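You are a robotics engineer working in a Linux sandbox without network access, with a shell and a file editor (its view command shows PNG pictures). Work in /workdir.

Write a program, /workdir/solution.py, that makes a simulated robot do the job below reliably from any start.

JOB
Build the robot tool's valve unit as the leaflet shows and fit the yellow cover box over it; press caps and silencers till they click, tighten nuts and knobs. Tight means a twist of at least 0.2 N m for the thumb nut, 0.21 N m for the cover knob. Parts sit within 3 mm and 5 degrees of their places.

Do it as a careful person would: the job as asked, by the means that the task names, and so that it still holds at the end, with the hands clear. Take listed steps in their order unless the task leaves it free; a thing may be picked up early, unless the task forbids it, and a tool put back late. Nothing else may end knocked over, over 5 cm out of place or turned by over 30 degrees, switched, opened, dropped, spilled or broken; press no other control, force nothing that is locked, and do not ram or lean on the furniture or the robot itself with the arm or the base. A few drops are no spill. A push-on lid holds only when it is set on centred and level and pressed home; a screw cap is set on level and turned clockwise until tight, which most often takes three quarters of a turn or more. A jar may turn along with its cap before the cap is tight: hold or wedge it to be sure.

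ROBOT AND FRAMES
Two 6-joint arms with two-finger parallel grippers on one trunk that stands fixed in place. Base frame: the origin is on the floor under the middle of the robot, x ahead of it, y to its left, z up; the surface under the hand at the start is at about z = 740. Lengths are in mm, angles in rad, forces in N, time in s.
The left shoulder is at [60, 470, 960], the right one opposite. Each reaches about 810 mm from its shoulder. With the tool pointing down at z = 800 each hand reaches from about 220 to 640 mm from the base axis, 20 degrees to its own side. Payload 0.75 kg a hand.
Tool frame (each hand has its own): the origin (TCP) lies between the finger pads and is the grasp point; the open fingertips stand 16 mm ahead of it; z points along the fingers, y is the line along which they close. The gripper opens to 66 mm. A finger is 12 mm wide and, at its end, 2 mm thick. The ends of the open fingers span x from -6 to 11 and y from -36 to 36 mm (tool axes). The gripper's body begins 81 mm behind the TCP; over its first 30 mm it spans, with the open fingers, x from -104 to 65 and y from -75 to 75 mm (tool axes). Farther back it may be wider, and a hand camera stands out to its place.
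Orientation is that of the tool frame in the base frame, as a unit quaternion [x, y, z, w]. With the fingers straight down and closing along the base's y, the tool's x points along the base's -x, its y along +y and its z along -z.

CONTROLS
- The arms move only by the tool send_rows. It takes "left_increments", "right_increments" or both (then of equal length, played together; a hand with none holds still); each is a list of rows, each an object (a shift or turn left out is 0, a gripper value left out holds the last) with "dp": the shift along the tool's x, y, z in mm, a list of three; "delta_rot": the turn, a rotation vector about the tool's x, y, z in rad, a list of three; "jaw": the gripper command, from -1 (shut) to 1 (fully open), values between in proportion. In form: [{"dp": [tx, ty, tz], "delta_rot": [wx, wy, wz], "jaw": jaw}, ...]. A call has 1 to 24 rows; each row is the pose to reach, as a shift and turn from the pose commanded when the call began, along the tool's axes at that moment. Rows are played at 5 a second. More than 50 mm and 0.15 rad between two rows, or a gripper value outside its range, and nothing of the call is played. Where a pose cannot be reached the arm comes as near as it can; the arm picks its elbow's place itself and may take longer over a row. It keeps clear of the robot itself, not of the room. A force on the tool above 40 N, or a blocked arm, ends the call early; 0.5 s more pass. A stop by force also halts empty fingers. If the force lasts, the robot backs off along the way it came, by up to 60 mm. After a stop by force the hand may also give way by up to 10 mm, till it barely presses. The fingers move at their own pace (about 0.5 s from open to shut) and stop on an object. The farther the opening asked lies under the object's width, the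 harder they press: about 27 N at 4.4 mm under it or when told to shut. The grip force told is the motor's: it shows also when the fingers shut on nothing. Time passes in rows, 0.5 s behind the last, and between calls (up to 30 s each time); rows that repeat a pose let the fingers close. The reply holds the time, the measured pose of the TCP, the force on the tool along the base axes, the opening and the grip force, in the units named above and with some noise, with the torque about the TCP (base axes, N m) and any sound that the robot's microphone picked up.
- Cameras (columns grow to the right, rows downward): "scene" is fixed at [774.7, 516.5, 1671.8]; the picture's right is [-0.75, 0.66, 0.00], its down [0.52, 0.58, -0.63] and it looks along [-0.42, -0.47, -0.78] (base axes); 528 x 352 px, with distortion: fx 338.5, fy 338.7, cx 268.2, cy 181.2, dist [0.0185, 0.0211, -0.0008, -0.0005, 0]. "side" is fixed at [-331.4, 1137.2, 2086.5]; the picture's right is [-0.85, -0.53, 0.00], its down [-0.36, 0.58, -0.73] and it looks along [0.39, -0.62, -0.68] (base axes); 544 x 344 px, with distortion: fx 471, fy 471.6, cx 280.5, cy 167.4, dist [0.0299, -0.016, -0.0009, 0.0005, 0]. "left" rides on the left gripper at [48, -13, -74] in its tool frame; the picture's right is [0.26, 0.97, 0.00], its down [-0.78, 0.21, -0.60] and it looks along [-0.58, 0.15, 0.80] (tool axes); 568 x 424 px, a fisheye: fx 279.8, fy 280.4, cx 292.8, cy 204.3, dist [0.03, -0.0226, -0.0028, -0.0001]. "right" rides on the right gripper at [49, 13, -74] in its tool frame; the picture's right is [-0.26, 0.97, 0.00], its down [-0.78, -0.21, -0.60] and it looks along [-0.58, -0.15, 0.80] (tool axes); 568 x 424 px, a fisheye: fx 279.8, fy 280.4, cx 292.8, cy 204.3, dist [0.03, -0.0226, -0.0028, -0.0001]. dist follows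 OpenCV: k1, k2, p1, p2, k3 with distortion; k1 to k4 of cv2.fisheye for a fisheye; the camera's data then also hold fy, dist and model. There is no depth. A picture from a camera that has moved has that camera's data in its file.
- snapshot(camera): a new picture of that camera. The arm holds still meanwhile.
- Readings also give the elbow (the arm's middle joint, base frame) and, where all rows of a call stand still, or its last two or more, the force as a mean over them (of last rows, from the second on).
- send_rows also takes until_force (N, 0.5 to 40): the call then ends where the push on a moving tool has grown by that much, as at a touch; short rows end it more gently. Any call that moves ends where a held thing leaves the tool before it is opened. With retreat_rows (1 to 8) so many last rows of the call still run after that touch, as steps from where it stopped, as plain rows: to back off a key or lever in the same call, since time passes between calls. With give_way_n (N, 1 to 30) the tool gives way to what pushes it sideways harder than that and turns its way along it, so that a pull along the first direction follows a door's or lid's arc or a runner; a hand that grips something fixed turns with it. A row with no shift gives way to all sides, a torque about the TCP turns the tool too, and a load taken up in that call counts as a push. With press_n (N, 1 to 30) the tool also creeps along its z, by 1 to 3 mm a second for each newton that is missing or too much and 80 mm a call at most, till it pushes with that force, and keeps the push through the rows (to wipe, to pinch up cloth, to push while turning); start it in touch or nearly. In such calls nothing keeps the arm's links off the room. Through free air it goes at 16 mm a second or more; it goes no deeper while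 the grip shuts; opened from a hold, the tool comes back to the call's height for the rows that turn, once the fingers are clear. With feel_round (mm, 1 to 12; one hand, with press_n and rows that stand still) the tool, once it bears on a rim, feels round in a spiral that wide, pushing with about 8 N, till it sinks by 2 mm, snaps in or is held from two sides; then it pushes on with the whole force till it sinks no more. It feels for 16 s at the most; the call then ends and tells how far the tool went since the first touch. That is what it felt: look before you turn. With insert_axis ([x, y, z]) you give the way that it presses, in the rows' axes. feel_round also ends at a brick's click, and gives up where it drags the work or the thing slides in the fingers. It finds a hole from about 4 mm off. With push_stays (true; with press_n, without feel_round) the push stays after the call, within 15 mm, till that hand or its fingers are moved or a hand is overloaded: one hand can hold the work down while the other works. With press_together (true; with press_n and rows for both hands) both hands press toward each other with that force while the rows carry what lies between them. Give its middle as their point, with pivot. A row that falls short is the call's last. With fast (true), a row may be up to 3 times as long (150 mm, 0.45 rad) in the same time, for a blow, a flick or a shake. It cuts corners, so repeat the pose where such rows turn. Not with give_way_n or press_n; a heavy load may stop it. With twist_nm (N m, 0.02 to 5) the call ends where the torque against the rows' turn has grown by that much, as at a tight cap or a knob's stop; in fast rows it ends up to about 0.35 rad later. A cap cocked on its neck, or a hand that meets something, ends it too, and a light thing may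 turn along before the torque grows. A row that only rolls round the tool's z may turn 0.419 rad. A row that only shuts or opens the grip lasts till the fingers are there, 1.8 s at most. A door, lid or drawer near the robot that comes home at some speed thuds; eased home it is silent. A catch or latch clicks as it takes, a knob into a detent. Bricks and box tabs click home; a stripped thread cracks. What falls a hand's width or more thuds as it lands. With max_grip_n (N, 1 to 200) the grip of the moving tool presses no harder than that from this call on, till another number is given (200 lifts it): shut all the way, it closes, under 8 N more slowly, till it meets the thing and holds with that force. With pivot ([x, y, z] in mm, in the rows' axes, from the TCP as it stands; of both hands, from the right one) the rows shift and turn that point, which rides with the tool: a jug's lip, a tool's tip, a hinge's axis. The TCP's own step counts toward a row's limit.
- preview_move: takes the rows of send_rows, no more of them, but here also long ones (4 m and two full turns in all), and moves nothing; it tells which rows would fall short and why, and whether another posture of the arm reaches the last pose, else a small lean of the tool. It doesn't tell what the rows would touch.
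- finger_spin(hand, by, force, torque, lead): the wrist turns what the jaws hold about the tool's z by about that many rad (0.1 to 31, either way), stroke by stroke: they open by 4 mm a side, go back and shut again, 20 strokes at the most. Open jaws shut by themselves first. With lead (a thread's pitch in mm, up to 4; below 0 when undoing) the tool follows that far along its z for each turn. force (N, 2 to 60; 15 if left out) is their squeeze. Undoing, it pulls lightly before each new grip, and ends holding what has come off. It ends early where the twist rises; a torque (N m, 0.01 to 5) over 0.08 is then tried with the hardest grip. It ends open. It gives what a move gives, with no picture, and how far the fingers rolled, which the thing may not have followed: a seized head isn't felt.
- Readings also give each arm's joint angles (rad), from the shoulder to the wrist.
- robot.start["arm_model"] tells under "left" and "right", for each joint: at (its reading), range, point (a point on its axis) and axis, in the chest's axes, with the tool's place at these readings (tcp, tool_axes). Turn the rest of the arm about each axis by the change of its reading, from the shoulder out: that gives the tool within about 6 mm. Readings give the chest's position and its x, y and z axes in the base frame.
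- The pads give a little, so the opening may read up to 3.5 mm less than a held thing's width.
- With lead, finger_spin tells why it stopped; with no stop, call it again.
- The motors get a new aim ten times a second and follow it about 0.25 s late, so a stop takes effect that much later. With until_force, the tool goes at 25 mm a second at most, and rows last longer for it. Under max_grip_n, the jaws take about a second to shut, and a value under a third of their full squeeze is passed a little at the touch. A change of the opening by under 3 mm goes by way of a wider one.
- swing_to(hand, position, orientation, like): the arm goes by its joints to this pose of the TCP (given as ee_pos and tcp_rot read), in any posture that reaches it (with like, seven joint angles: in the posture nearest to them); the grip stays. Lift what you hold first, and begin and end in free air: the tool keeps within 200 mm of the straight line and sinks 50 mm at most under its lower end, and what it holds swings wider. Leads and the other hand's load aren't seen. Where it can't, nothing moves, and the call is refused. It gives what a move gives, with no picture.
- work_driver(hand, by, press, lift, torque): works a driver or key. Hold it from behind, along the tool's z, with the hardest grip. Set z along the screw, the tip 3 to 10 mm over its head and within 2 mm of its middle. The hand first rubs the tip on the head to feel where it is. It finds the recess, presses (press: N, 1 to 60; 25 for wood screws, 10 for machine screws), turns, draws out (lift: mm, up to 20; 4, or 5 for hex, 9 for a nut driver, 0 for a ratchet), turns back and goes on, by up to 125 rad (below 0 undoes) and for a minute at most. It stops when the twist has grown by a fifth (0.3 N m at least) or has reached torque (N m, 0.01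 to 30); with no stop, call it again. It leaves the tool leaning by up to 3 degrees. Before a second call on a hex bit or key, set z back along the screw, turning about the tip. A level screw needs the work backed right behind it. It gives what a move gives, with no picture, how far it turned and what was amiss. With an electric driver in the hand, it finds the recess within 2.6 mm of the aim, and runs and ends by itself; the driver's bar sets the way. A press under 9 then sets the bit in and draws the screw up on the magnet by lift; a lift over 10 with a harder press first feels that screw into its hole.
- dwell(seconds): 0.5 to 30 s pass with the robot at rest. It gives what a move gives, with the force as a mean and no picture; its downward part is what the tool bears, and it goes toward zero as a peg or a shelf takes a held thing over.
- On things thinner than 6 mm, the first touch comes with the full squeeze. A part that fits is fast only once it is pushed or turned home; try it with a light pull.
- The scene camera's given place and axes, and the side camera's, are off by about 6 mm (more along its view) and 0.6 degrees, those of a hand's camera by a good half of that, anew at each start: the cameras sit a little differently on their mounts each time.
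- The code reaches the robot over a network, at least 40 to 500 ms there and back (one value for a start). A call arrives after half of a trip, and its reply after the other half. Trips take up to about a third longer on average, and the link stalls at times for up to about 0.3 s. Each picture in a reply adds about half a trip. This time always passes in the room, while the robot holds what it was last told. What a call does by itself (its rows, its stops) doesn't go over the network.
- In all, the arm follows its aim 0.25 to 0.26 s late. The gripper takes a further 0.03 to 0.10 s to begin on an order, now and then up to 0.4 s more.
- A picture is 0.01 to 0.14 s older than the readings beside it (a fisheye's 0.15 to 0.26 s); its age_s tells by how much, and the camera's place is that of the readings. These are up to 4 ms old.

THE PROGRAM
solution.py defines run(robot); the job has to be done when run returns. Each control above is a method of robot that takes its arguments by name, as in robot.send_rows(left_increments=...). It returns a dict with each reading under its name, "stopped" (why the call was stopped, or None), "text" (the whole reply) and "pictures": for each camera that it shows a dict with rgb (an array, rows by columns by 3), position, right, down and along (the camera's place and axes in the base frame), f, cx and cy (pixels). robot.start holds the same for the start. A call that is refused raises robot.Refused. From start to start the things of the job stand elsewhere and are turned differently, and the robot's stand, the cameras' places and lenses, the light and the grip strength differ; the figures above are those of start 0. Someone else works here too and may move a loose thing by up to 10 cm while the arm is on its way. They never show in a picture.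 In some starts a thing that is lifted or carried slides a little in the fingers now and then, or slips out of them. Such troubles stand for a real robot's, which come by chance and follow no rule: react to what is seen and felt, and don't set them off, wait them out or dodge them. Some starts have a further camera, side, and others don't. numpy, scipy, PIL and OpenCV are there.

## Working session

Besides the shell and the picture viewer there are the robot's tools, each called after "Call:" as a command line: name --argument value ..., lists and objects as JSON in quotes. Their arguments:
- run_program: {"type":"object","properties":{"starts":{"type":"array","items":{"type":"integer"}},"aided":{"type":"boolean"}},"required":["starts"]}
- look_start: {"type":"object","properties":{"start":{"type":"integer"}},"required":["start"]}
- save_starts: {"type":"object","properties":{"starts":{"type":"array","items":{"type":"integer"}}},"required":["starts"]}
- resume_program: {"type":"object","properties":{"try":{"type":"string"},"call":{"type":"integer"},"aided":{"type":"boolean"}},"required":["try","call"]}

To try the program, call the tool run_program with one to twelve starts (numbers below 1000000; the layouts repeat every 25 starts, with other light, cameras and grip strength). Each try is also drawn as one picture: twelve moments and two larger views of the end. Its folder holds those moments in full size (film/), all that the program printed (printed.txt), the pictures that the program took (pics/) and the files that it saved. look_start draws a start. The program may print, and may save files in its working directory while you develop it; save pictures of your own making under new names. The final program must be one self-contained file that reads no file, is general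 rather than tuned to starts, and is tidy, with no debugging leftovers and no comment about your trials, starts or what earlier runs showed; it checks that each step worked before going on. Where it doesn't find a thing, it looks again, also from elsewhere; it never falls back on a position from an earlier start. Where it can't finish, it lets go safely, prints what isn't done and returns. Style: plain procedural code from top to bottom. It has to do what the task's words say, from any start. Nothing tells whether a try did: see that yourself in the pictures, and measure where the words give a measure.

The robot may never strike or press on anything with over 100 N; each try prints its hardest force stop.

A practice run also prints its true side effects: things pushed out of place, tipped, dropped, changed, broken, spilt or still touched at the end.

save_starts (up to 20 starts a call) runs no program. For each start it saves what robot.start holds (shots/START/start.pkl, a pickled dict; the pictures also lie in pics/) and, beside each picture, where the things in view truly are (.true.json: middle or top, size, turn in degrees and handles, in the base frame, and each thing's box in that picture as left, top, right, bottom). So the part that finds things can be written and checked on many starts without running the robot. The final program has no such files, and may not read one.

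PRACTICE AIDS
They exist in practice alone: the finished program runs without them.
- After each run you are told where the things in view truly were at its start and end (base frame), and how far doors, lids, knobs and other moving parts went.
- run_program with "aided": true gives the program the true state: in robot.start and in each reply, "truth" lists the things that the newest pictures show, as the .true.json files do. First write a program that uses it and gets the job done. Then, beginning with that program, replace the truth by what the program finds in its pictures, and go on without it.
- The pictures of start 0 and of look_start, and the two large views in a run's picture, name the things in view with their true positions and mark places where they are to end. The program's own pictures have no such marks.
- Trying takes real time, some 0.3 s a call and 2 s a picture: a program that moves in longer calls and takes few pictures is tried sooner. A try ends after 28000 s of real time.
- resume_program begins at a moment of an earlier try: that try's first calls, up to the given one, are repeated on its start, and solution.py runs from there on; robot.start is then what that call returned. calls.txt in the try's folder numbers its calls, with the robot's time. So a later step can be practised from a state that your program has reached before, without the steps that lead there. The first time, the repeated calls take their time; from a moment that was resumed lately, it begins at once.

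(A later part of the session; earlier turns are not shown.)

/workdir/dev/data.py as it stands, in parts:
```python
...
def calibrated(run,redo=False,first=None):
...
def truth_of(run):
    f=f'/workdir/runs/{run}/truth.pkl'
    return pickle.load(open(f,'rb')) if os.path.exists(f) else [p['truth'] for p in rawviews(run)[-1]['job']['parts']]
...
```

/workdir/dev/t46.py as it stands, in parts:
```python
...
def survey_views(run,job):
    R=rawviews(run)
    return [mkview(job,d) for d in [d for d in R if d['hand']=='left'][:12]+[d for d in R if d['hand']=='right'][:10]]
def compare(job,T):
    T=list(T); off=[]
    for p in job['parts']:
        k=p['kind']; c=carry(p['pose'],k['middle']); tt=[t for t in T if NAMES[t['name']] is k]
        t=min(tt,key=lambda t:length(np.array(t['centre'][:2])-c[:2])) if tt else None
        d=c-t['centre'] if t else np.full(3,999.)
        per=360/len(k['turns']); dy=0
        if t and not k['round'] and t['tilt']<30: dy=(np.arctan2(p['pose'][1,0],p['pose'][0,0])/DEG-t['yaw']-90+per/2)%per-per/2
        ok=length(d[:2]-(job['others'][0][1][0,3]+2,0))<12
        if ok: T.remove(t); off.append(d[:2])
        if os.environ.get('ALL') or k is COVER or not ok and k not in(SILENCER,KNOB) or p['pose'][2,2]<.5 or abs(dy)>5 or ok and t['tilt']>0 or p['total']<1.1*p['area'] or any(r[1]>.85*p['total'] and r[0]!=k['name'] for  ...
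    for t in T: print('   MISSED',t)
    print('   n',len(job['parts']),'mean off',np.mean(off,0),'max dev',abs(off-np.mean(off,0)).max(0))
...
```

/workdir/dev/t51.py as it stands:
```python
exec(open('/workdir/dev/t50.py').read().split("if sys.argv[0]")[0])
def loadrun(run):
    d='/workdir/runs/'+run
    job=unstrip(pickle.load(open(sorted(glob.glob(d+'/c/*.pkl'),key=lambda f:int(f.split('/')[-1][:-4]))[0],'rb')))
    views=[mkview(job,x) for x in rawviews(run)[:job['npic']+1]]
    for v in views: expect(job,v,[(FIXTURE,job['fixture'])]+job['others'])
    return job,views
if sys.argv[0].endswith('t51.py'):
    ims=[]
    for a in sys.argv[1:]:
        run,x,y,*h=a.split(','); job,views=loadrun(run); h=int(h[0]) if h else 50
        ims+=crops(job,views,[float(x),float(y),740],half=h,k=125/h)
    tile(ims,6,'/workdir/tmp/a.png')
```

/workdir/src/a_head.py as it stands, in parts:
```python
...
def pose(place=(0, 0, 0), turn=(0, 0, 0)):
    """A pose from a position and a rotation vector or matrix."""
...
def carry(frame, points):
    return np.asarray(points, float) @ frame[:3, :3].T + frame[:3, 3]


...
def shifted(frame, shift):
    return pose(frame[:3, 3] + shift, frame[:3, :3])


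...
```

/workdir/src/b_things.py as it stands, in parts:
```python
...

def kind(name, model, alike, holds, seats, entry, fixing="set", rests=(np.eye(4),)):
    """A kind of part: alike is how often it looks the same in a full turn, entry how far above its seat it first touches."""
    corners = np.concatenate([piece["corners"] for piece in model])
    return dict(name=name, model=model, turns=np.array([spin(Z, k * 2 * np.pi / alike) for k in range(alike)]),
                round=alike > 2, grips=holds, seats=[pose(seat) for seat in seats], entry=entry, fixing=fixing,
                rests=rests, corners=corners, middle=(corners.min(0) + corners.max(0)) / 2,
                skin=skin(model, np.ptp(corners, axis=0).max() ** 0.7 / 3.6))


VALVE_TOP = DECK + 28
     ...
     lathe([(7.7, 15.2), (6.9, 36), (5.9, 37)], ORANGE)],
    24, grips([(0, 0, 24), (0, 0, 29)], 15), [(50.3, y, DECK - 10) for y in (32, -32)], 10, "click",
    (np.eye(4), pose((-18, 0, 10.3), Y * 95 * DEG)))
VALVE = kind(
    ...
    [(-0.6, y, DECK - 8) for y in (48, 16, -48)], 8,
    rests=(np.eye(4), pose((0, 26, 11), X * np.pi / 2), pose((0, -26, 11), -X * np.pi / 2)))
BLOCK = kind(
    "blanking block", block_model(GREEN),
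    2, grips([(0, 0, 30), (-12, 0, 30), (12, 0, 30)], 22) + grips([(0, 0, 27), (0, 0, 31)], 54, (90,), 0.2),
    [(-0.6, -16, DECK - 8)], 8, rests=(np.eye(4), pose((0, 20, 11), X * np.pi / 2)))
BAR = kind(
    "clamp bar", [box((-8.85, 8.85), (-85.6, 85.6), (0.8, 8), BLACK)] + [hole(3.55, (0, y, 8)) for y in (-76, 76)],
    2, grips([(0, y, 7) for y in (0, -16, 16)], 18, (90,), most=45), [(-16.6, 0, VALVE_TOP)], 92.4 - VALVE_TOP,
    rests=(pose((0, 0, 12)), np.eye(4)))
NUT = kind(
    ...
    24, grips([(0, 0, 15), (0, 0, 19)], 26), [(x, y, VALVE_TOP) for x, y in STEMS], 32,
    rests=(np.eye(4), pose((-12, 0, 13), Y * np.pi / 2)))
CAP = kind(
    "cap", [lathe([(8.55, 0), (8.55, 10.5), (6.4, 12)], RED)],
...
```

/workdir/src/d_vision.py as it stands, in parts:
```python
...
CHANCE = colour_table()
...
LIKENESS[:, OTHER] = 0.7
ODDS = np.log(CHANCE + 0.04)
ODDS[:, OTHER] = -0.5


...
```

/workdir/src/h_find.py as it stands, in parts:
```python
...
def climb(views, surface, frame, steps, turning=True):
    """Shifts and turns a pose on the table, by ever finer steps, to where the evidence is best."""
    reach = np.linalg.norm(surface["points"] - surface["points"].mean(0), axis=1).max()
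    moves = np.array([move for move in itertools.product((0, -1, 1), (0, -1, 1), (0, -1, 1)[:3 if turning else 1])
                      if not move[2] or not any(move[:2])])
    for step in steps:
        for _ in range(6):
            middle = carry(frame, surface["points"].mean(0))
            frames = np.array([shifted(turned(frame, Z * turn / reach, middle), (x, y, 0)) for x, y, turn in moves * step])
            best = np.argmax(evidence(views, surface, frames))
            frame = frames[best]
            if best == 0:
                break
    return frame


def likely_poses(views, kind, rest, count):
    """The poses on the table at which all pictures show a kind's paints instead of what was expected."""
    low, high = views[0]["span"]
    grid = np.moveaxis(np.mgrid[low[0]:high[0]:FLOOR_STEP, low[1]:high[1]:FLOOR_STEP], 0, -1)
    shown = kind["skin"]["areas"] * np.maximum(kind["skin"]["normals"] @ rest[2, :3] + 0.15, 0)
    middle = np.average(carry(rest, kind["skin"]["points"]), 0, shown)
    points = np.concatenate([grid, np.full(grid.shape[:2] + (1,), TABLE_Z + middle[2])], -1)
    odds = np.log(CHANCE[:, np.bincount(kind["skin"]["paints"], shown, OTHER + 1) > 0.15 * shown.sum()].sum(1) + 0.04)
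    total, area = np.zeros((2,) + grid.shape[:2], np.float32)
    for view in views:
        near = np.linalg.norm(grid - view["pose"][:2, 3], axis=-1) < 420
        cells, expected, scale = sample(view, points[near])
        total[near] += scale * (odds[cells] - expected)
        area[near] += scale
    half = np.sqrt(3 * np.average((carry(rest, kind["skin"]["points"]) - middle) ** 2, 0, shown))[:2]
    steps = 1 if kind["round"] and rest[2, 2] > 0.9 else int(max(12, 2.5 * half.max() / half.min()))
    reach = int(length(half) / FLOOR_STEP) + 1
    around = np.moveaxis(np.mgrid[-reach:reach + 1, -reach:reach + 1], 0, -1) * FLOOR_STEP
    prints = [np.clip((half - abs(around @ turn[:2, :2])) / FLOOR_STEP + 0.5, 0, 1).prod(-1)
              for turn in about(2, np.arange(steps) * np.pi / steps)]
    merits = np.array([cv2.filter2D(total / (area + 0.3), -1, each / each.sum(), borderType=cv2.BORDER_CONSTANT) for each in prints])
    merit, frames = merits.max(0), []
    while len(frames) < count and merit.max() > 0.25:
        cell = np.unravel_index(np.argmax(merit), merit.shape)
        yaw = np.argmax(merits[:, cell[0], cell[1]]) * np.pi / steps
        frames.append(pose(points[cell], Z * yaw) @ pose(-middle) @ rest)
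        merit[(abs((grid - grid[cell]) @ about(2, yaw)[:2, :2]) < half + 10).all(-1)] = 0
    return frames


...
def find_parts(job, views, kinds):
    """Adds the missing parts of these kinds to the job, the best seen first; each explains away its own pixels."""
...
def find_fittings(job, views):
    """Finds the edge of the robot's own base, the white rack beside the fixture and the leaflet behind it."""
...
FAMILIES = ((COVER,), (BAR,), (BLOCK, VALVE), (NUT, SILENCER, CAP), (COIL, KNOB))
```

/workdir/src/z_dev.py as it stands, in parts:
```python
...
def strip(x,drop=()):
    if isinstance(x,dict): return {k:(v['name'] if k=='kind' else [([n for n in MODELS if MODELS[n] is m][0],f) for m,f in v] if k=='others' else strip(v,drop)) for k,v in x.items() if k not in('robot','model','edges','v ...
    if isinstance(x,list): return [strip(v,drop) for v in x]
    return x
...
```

View /workdir/tmp/a.png

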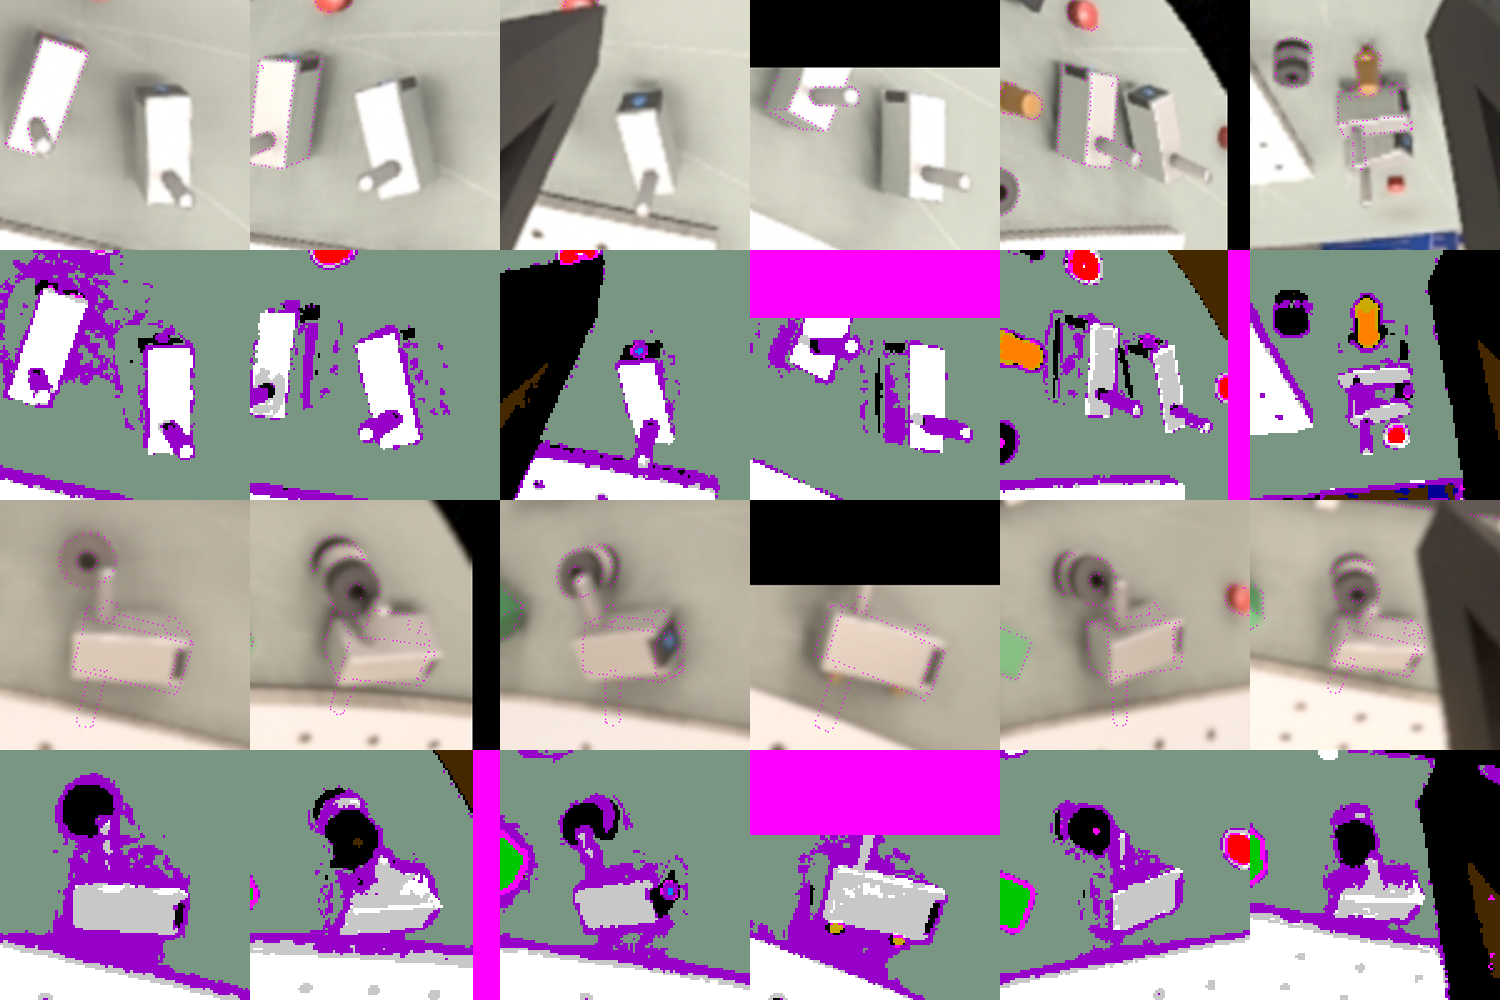

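```bash
cd /workdir; python - <<'E'
s=open('src/d_vision.py').read()
s=s.replace('''ODDS = np.log(CHANCE + 0.04)
ODDS[:, OTHER] = -0.5
''','''PASSES_FOR = np.eye(OTHER + 1, dtype=np.float32)
PASSES_FOR[[WHITE, METAL, TABLE, METAL, WHITE, BLACK], [METAL, WHITE, MIRROR, MIRROR, MIRROR, MIRROR]] = 1, 1, 0.6, 0.6, 0.4, 0.1
ODDS = np.log(CHANCE @ PASSES_FOR + 0.04)
ODDS[:, OTHER] = -0.5
''')
open('src/d_vision.py','w').write(s)
s=open('src/h_find.py').read()
s=s.replace('''np.log(CHANCE[:, np.bincount(kind["skin"]["paints"], shown, OTHER + 1) > 0.15 * shown.sum()].sum(1) + 0.04)''','''ODDS[:, np.bincount(kind["skin"]["paints"], shown, OTHER + 1) > 0.25 * shown.sum()].max(1)''')
s=s.replace('for _ in range(6):\n            middle','for _ in range(16):\n            middle')
open('src/h_find.py','w').write(s)
s=open('src/b_things.py').read()
s=s.replace('''def kind(name, model, alike, holds, seats, entry, fixing="set", rests=(np.eye(4),)):
    """A kind of part: alike is how often it looks the same in a full turn, entry how far above its seat it first touches."""
    corners = np.concatenate([piece["corners"] for piece in model])
''','''def kind(name, model, alike, holds, seats, entry, fixing="set", falls=(), raised=0):
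    """A kind of part.

    alike: how often it looks the same in a full turn. entry: how far above its seat it first touches.
    falls: the turns, in degrees, by which it may have fallen over. raised: the height of its own stand.
    """
    corners = np.concatenate([piece["corners"] for piece in model])
    rests = [pose(Z * raised)] * (raised > 0) + [np.eye(4)]
    for fall in falls:
        fallen = pose(turn=fall * DEG)
        rests.append(shifted(fallen, Z * (0.3 - carry(fallen, corners)[:, 2].min())))
''')
s=s.replace('''10, "click",
    (np.eye(4), pose((-18, 0, 10.3), Y * 95 * DEG)))''','''10, "click", [95 * Y])''')
s=s.replace(''' 8,
    rests=(np.eye(4), pose((0, 26, 11), X * np.pi / 2), pose((0, -26, 11), -X * np.pi / 2)))''',''' 8, falls=[90 * X, -90 * X, 70 * X, -70 * X])''')
s=s.replace('rests=(np.eye(4), pose((0, 20, 11), X * np.pi / 2)))','falls=[90 * X])')
s=s.replace(''' 92.4 - VALVE_TOP,
    rests=(pose((0, 0, 12)), np.eye(4)))''',''' 92.4 - VALVE_TOP, raised=12)''')
s=s.replace(''' 32,
    rests=(np.eye(4), pose((-12, 0, 13), Y * np.pi / 2)))''',''' 32, falls=[90 * Y])''')
open('src/b_things.py','w').write(s)
E
cat > dev/t52.py <<'E'
exec(open('/workdir/dev/t51.py').read().split("if sys.argv[0].endswith('t51")[0])
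for run in sys.argv[1:]:
    if run.startswith('008'): job=calibrated(run); job.update(parts=[],others=[]); views=survey_views(run,job)
    else: job,views=loadrun(run); job['parts']=[]
    t0=time.time(); find_fittings(job,views)
    for f in FAMILIES: find_parts(job,views,f)
    print(run,'%.0f s'%(time.time()-t0),[round(p['total']/p['area'],1) for p in job['parts']]); compare(job,truth_of(run))
    pickle.dump(strip(job),open(f'tmp/found_{run.split("start")[1]}.pkl','wb'))
E
sed -i 's/ or k is COVER or / or /' dev/t46.py; (python dev/t52.py 011_start{1,3,11,6} 008_start{0,4,9,10} > tmp/o1 &  python dev/t52.py 011_start{2,7,8,13,14} 008_start{12,15,18,23} > tmp/o2; wait); cat tmp/o1 tmp/o2
```

```text
011_start1 16 s [np.float32(2.3), np.float32(2.4), np.float32(3.1), np.float32(1.7), np.float32(1.6), np.float32(1.3), np.float32(2.9), np.float32(2.9), np.float32(2.9), np.float32(2.9), np.float32(1.3), np.float32(2.9), np.float32(2.8), np.float32(1.9), np.float32(2.0), np.float32(2.0), np.float32(2.1), np.float32(1.7)]
   n 18 mean off [ 3.13 -2.3 ] max dev [1.34 1.18]
011_start3 20 s [np.float32(2.3), np.float32(2.3), np.float32(3.1), np.float32(2.2), np.float32(2.6), np.float32(2.0), np.float32(2.9), np.float32(3.0), np.float32(2.9), np.float32(2.9), np.float32(3.1), np.float32(3.1), np.float32(3.1), np.float32(2.5), np.float32(2.1), np.float32(2.3), np.float32(1.9), np.float32(1.3)]
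   cover           [ 405. -289.  814.] d [-2.   8.5 -1.1] dyaw -10  tilt 0 mean 2.31 area 97740 225943 [('cover', 198314)] [206715, 213301, 225943, 215644]
   valve           [428. 298. 759.] d [-4.7  2.  -1. ] dyaw 0 lying tilt 68 mean 2.21 area 6678 14746 [('valve', 13037), ('valve', 11199)] [14746]
   valve           [614. 222. 751.] d [-4.7  1.8 -0. ] dyaw 0 lying tilt 90 mean 2.57 area 5400 13891 [('valve', 8807), ('valve', 8491)] [13891]
   n 18 mean off [-4.64  0.91] max dev [2.63 9.89]
011_start11 18 s [np.float32(2.8), np.float32(2.4), np.float32(2.5), np.float32(3.1), np.float32(1.4), np.float32(1.5), np.float32(3.0), np.float32(3.0), np.float32(2.6), np.float32(2.8), np.float32(3.2), np.float32(3.0), np.float32(3.1), np.float32(2.3), np.float32(1.9), np.float32(2.3), np.float32(1.6), np.float32(1.6)]
   n 18 mean off [-1.41 -0.23] max dev [1.26 7.06]
011_start6 17 s [np.float32(2.8), np.float32(2.6), np.float32(3.1), np.float32(2.0), np.float32(1.9), np.float32(2.0), np.float32(2.7), np.float32(3.0), np.float32(2.9), np.float32(3.2), np.float32(3.0), np.float32(3.0), np.float32(2.8), np.float32(2.5), np.float32(1.8), np.float32(1.8), np.float32(2.2), np.float32(1.8)]
   coil            [272.  39. 752.] d [1.4 1.9 0. ] dyaw 0  tilt 0 mean 1.81 area 2574 4655 [('coil', 3370), ('knob', 4097)] [4655]
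   n 18 mean off [0.78 2.34] max dev [1.87 0.91]
008_start0 16 s [np.float32(2.4), np.float32(2.3), np.float32(3.1), np.float32(2.0), np.float32(2.0), np.float32(1.9), np.float32(2.0), np.float32(2.9), np.float32(3.1), np.float32(3.1), np.float32(2.8), np.float32(3.0), np.float32(2.8), np.float32(2.4), np.float32(1.9), np.float32(1.7), np.float32(1.7), np.float32(1.5)]
   coil            [210.   2. 752.] d [ 0.9 -0.6  0. ] dyaw 0  tilt 0 mean 1.86 area 2376 4431 [('coil', 3215), ('knob', 3794)] [4431]
   n 18 mean off [ 0.93 -0.04] max dev [0.79 1.13]
008_start4 19 s [np.float32(2.9), np.float32(2.4), np.float32(2.6), np.float32(3.1), np.float32(1.9), np.float32(1.4), np.float32(2.9), np.float32(2.9), np.float32(2.6), np.float32(3.1), np.float32(3.1), np.float32(3.0), np.float32(3.0), np.float32(2.1), np.float32(1.9), np.float32(1.6), np.float32(1.3), np.float32(1.2)]
   valve           [591.  45. 751.] d [ 6.8  1.2 -0. ] dyaw 0 lying tilt 90 mean 2.64 area 8289 21881 [('valve', 16708), ('valve', 18802)] [21881]
   n 18 mean off [7.04 0.73] max dev [1.47 1.24]
008_start9 19 s [np.float32(3.0), np.float32(2.6), np.float32(2.6), np.float32(3.2), np.float32(1.9), np.float32(1.7), np.float32(2.9), np.float32(2.9), np.float32(3.2), np.float32(2.8), np.float32(2.9), np.float32(3.2), np.float32(3.1), np.float32(2.0), np.float32(2.3), np.float32(2.3), np.float32(2.1), np.float32(1.8)]
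   valve           [433.  99. 751.] d [ 4.3 -0.8 -0. ] dyaw 0 lying tilt 90 mean 2.56 area 8514 21812 [('valve', 18804)] [21812]
   n 18 mean off [ 4.73 -0.74] max dev [0.99 0.97]
008_start10 18 s [np.float32(3.0), np.float32(2.5), np.float32(3.1), np.float32(2.2), np.float32(2.3), np.float32(2.0), np.float32(2.5), np.float32(2.9), np.float32(2.9), np.float32(2.9), np.float32(3.1), np.float32(3.1), np.float32(3.1), np.float32(2.3), np.float32(2.3), np.float32(1.8), np.float32(1.7), np.float32(1.6)]
   silencer        [562. 101. 749.] d [-3.  -0.3 -0.1] dyaw 0 lying tilt 96 mean 2.91 area 1656 4812 [('silencer', 2073)] [4812]
   n 18 mean off [-2.71  0.43] max dev [1.29 1.02]
011_start2 19 s [np.float32(2.9), np.float32(2.8), np.float32(3.1), np.float32(2.2), np.float32(2.3), np.float32(2.3), np.float32(3.0), np.float32(2.9), np.float32(3.0), np.float32(3.0), np.float32(3.1), np.float32(3.1), np.float32(3.1), np.float32(2.7), np.float32(2.4), np.float32(1.8), np.float32(1.6), np.float32(1.6)]
   n 18 mean off [0.33 1.  ] max dev [1.06 0.9 ]
011_start7 19 s [np.float32(2.8), np.float32(2.7), np.float32(3.0), np.float32(2.2), np.float32(2.0), np.float32(1.9), np.float32(2.6), np.float32(3.0), np.float32(3.0), np.float32(3.1), np.float32(3.0), np.float32(3.1), np.float32(3.1), np.float32(2.5), np.float32(2.4), np.float32(2.1), np.float32(1.9), np.float32(1.8)]
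   n 18 mean off [ 0.2  -2.27] max dev [1.08 0.77]
011_start8 19 s [np.float32(2.9), np.float32(2.5), np.float32(2.5), np.float32(3.1), np.float32(2.1), np.float32(1.5), np.float32(2.9), np.float32(2.9), np.float32(2.9), np.float32(3.1), np.float32(3.2), np.float32(2.7), np.float32(3.1), np.float32(2.8), np.float32(2.2), np.float32(1.8), np.float32(1.7), np.float32(1.6)]
   n 18 mean off [-0.82 -0.45] max dev [0.69 1.07]
011_start13 16 s [np.float32(2.9), np.float32(2.8), np.float32(2.5), np.float32(3.0), np.float32(2.3), np.float32(2.1), np.float32(3.0), np.float32(2.9), np.float32(2.9), np.float32(2.9), np.float32(2.9), np.float32(3.0), np.float32(3.1), np.float32(2.1), np.float32(2.6), np.float32(2.6), np.float32(2.3), np.float32(2.2)]
   n 18 mean off [-1.32  2.89] max dev [1.2  0.73]
011_start14 19 s [np.float32(2.8), np.float32(2.7), np.float32(3.1), np.float32(2.1), np.float32(1.9), np.float32(2.2), np.float32(2.8), np.float32(2.9), np.float32(2.8), np.float32(3.1), np.float32(3.0), np.float32(3.1), np.float32(2.9), np.float32(2.5), np.float32(2.3), np.float32(1.9), np.float32(1.8), np.float32(1.9)]
   n 18 mean off [-2.84  1.63] max dev [1.1  1.12]
008_start12 15 s [np.float32(2.5), np.float32(2.4), np.float32(3.0), np.float32(1.8), np.float32(1.9), np.float32(1.7), np.float32(2.4), np.float32(2.1), np.float32(2.9), np.float32(2.9), np.float32(3.1), np.float32(3.0), np.float32(3.0), np.float32(2.2), np.float32(2.3), np.float32(1.8), np.float32(1.8), np.float32(1.6)]
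   silencer        [435. 353. 749.] d [-3.5  2.1 -0.1] dyaw 0 lying tilt 96 mean 2.91 area 1665 4850 [] [4850]
   knob            [389. -50. 749.] d NO TRUTH dyaw 0  tilt - mean 2.24 area 3231 7251 [('coil', 6909), ('coil', 5839)] [7251]
   n 18 mean off [-4.07  1.87] max dev [1.8  6.54]
008_start15 18 s [np.float32(2.6), np.float32(2.6), np.float32(2.0), np.float32(3.0), np.float32(1.8), np.float32(1.3), np.float32(3.0), np.float32(3.0), np.float32(2.9), np.float32(2.9), np.float32(3.1), np.float32(2.8), np.float32(3.1), np.float32(2.6), np.float32(2.4), np.float32(2.0), np.float32(1.9), np.float32(1.5)]
   n 18 mean off [1.38 1.54] max dev [1.84 1.48]
008_start18 20 s [np.float32(2.7), np.float32(2.6), np.float32(2.3), np.float32(3.2), np.float32(2.5), np.float32(2.0), np.float32(2.9), np.float32(2.3), np.float32(2.7), np.float32(2.2), np.float32(3.1), np.float32(2.4), np.float32(3.1), np.float32(2.3), np.float32(2.2), np.float32(2.2), np.float32(1.7), np.float32(1.9)]
   valve           [508. 583. 751.] d [10.   3.3 -0. ] dyaw 0 lying tilt 90 mean 2.53 area 4563 11551 [('valve', 9547), ('valve', 10408)] [11551]
   n 18 mean off [11.79  3.97] max dev [4.82 0.93]
008_start23 15 s [np.float32(2.9), np.float32(2.5), np.float32(3.0), np.float32(2.3), np.float32(2.2), np.float32(2.1), np.float32(2.7), np.float32(2.8), np.float32(3.0), np.float32(3.0), np.float32(3.0), np.float32(3.1), np.float32(2.9), np.float32(2.4), np.float32(1.9), np.float32(1.7), np.float32(1.9), np.float32(1.5)]
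   valve           [605. 363. 751.] d [-0.6  1.5 -0. ] dyaw 0 lying tilt 90 mean 2.34 area 5103 11928 [('valve', 7990), ('valve', 9531)] [11928]
   n 18 mean off [0.92 1.93] max dev [1.59 0.94]
```

```bash
cd /workdir; wc -l src/*.py; cat solution.py; cat dev/vis_head.py; cat src/a_head.py src/b_solids.py
```

```text
   95 src/a_head.py
   75 src/b_solids.py
  140 src/b_things.py
   27 src/c_colours.py
  229 src/d_vision.py
  218 src/e_arm.py
  193 src/f_plan.py
  105 src/g_survey.py
  211 src/h_find.py
  225 src/i_handle.py
   33 src/j_run.py
   54 src/z_dev.py
 1605 total
exec(open('/workdir/dev/vis_head.py').read())
def run(robot):
    pickle.dump(robot.start['truth'],open('truth.pkl','wb'))
    job=explore(robot); checkpoint(job)
import sys,glob; sys.path.insert(0,'/workdir/dev')
for f in sorted(glob.glob('/workdir/src/[a-z]_*.py')): exec(compile(open(f).read(),f,'exec'))
"""Builds the valve unit as the leaflet shows it and fits the cover over it.

Every part is modelled as a few convex solids. The hand cameras find parts, the
fixture and the part in the hand by fitting these models to the pictures, so each
move is made relative to what is seen. Lengths are in mm, angles in rad.
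"""
import functools
import itertools

import cv2
import numpy as np
from scipy.spatial import ConvexHull
from scipy.spatial.transform import Rotation

cv2.setNumThreads(1)

TABLE_Z = 740.0
TABLE_SPAN = np.array([(-225.0, -635), (490, 635)])  # from the fixture
DEG = np.pi / 180
X, Y, Z = np.eye(3)


# ------------------------------------------------------------------ poses (4 x 4 matrices)

def pose(place=(0, 0, 0), turn=(0, 0, 0)):
    """A pose from a position and a rotation vector or matrix."""
    turn = np.asarray(turn, float)
    frame = np.eye(4)
    frame[:3, :3] = turn if turn.ndim == 2 else cv2.Rodrigues(turn)[0]
    frame[:3, 3] = place
    return frame


def spin(axis, angle):
    return pose(turn=axis * angle)


def inverse(frame):
    return pose(-frame[:3, 3] @ frame[:3, :3], frame[:3, :3].T)


def carry(frame, points):
    return np.asarray(points, float) @ frame[:3, :3].T + frame[:3, 3]


def turn_of(frame):
    return Rotation.from_matrix(frame[:3, :3]).as_rotvec()


def shifted(frame, shift):
    return pose(frame[:3, 3] + shift, frame[:3, :3])


def turned(frame, turn, pivot):
    """The pose after a turn (rotation vector) about a point."""
    return pose(pivot, turn) @ pose(-np.asarray(pivot, float)) @ frame


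def gaps(frames):
    """Shifts and small turns by which poses differ from no move."""
    skew = frames[..., :3, :3] - np.swapaxes(frames[..., :3, :3], -1, -2)
    return np.concatenate([frames[..., :3, 3], skew[..., [2, 0, 1], [1, 2, 0]] / 2], -1)


def length(vector):
    return float(np.linalg.norm(vector))


def unit(vectors):
    return vectors / (np.linalg.norm(vectors, axis=-1, keepdims=True) + 1e-12)


def wrap(angle):
    return (angle + np.pi) % (2 * np.pi) - np.pi


def angle_between(one, other):
    return float(np.arccos(np.clip(unit(one) @ unit(other), -1, 1)))


def about(axis, angles):
    """Rotation matrices about the x (0), y (1) or z (2) axis."""
    one, two = (axis + 1) % 3, (axis + 2) % 3
    turns = np.zeros(np.shape(angles) + (3, 3))
    turns[..., axis, axis] = 1
    turns[..., one, one] = turns[..., two, two] = np.cos(angles)
    turns[..., two, one] = np.sin(angles)
    turns[..., one, two] = -turns[..., two, one]
    return turns


def tool_pose(place, yaw=0.0, tilt=0.0):
    """Fingers down, turned about the vertical, then tilted towards the way the camera faces."""
    return pose(place, about(2, yaw) @ about(1, -tilt) @ np.diag([-1.0, 1, -1]))


# ------------------------------------------------------------------ models of the things

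TABLE, BLACK, METAL, MIRROR, WHITE, RED, ORANGE, BRASS, GREEN, YELLOW, NAVY, BLUE, HOLE, OTHER = range(14)


def solid(corners, paint, edged=True, creased=True, mark=False):
    """A convex solid with points along its edges. A mark is only painted on, as a hole is."""
    corners = np.asarray(corners, float)
    hull = ConvexHull(corners)
    _, first, face = np.unique(np.round(hull.equations, 3) + 0.0, axis=0, return_index=True, return_inverse=True)
    planes, face = hull.equations[first], face.ravel()
    samples = []
    for one, others in enumerate(hull.neighbors):
        for opposite, other in enumerate(others):
            if face[one] < face[other]:
                a, b = np.delete(hull.simplices[one], opposite)
                count = max(1, round(length(corners[a] - corners[b]) / 2.5))
                samples += [(a, b, face[one], face[other], (k + 0.5) / count) for k in range(count)]
    samples = np.array(samples)
    ends, faces, share = samples[:, :2].astype(int), samples[:, 2:4].astype(int), samples[:, 4:]
    way = corners[ends[:, 1]] - corners[ends[:, 0]]
    middle = (corners.min(0) + corners.max(0)) / 2
    return dict(corners=corners, planes=planes, paint=paint, edged=edged, mark=mark, middle=middle,
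                radius=np.linalg.norm(corners - middle, axis=1).max(), faces=faces,
                ends=ends, share=share,  # DEV
                points=corners[ends[:, 0]] + share * way, ways=unit(way),
                sharp=creased & ((planes[faces[:, 0], :3] * planes[faces[:, 1], :3]).sum(1) < 0.55))


def box(xs, ys, zs, paint, **more):
    return solid(list(itertools.product(xs, ys, zs)), paint, **more)


def rounded(xs, ys, zs, radius, paint):
    """A box with rounded upright and upper edges."""
    ways = unit(np.array([way for way in itertools.product((0, 1), repeat=3) if any(way)]))
    corners = [np.array([x, y, zs[1]]) + np.sign([x, y, 1]) * radius * (ways - 1) for x in xs for y in ys]
    corners = np.concatenate(corners)
    return solid(np.concatenate([corners, corners * (1, 1, 0) + (0, 0, zs[0])]), paint)


def lathe(profile, paint, at=(0, 0, 0), turn=(0, 0, 0), sides=20, **more):
    """A round solid from (radius, height) pairs."""
    angles = np.arange(sides) * 2 * np.pi / sides
    grow = 2 / (1 + np.cos(np.pi / sides))
    rings = [(grow * r * np.cos(a), grow * r * np.sin(a), z) for r, z in profile for a in angles]
    return solid(carry(pose(at, turn), rings), paint, **more)


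def hole(radius, at, paint=HOLE, turn=(0, 0, 0)):
    return lathe([(radius, -0.02), (radius, 0.02)], paint, at, turn, sides=12, mark=True)


def skin(model, spacing):
    """Points spread over the faces of a model, with their normals, paints and areas."""
    rows = []
    for piece in model:
        hull = ConvexHull(piece["corners"])
        a, b, c = np.moveaxis(piece["corners"][hull.simplices], 1, 0)
        areas = np.cumsum(np.linalg.norm(np.cross(b - a, c - a), axis=1) / 2)
        count = max(6, int(areas[-1] / spacing ** 2))
        steps = (np.arange(count) + 0.5) / count * areas[-1]
        face = np.searchsorted(areas, steps)
        out = np.sqrt((areas[face] - steps) / np.diff(areas, prepend=0)[face])[:, None]
        across = (np.arange(count) * 0.618034 % 1)[:, None]
        points = a[face] + out * ((1 - across) * b[face] + across * c[face] - a[face])
        normals = hull.equations[face, :3]
        probes = points + 0.05 * normals
        bare = np.ones(count, bool)
        for other in model:
            bare &= (probes @ other["planes"][:, :3].T + other["planes"][:, 3]).max(1) > 0.4 * (other["mark"] and not piece["mark"])
        rows.append(np.c_[points, normals, np.full((count, 2), (piece["paint"], areas[-1] / count))][bare])
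    rows = np.concatenate(rows)
    return dict(points=rows[:, :3], normals=rows[:, 3:6], paints=rows[:, 6].astype(int), areas=rows[:, 7])
```

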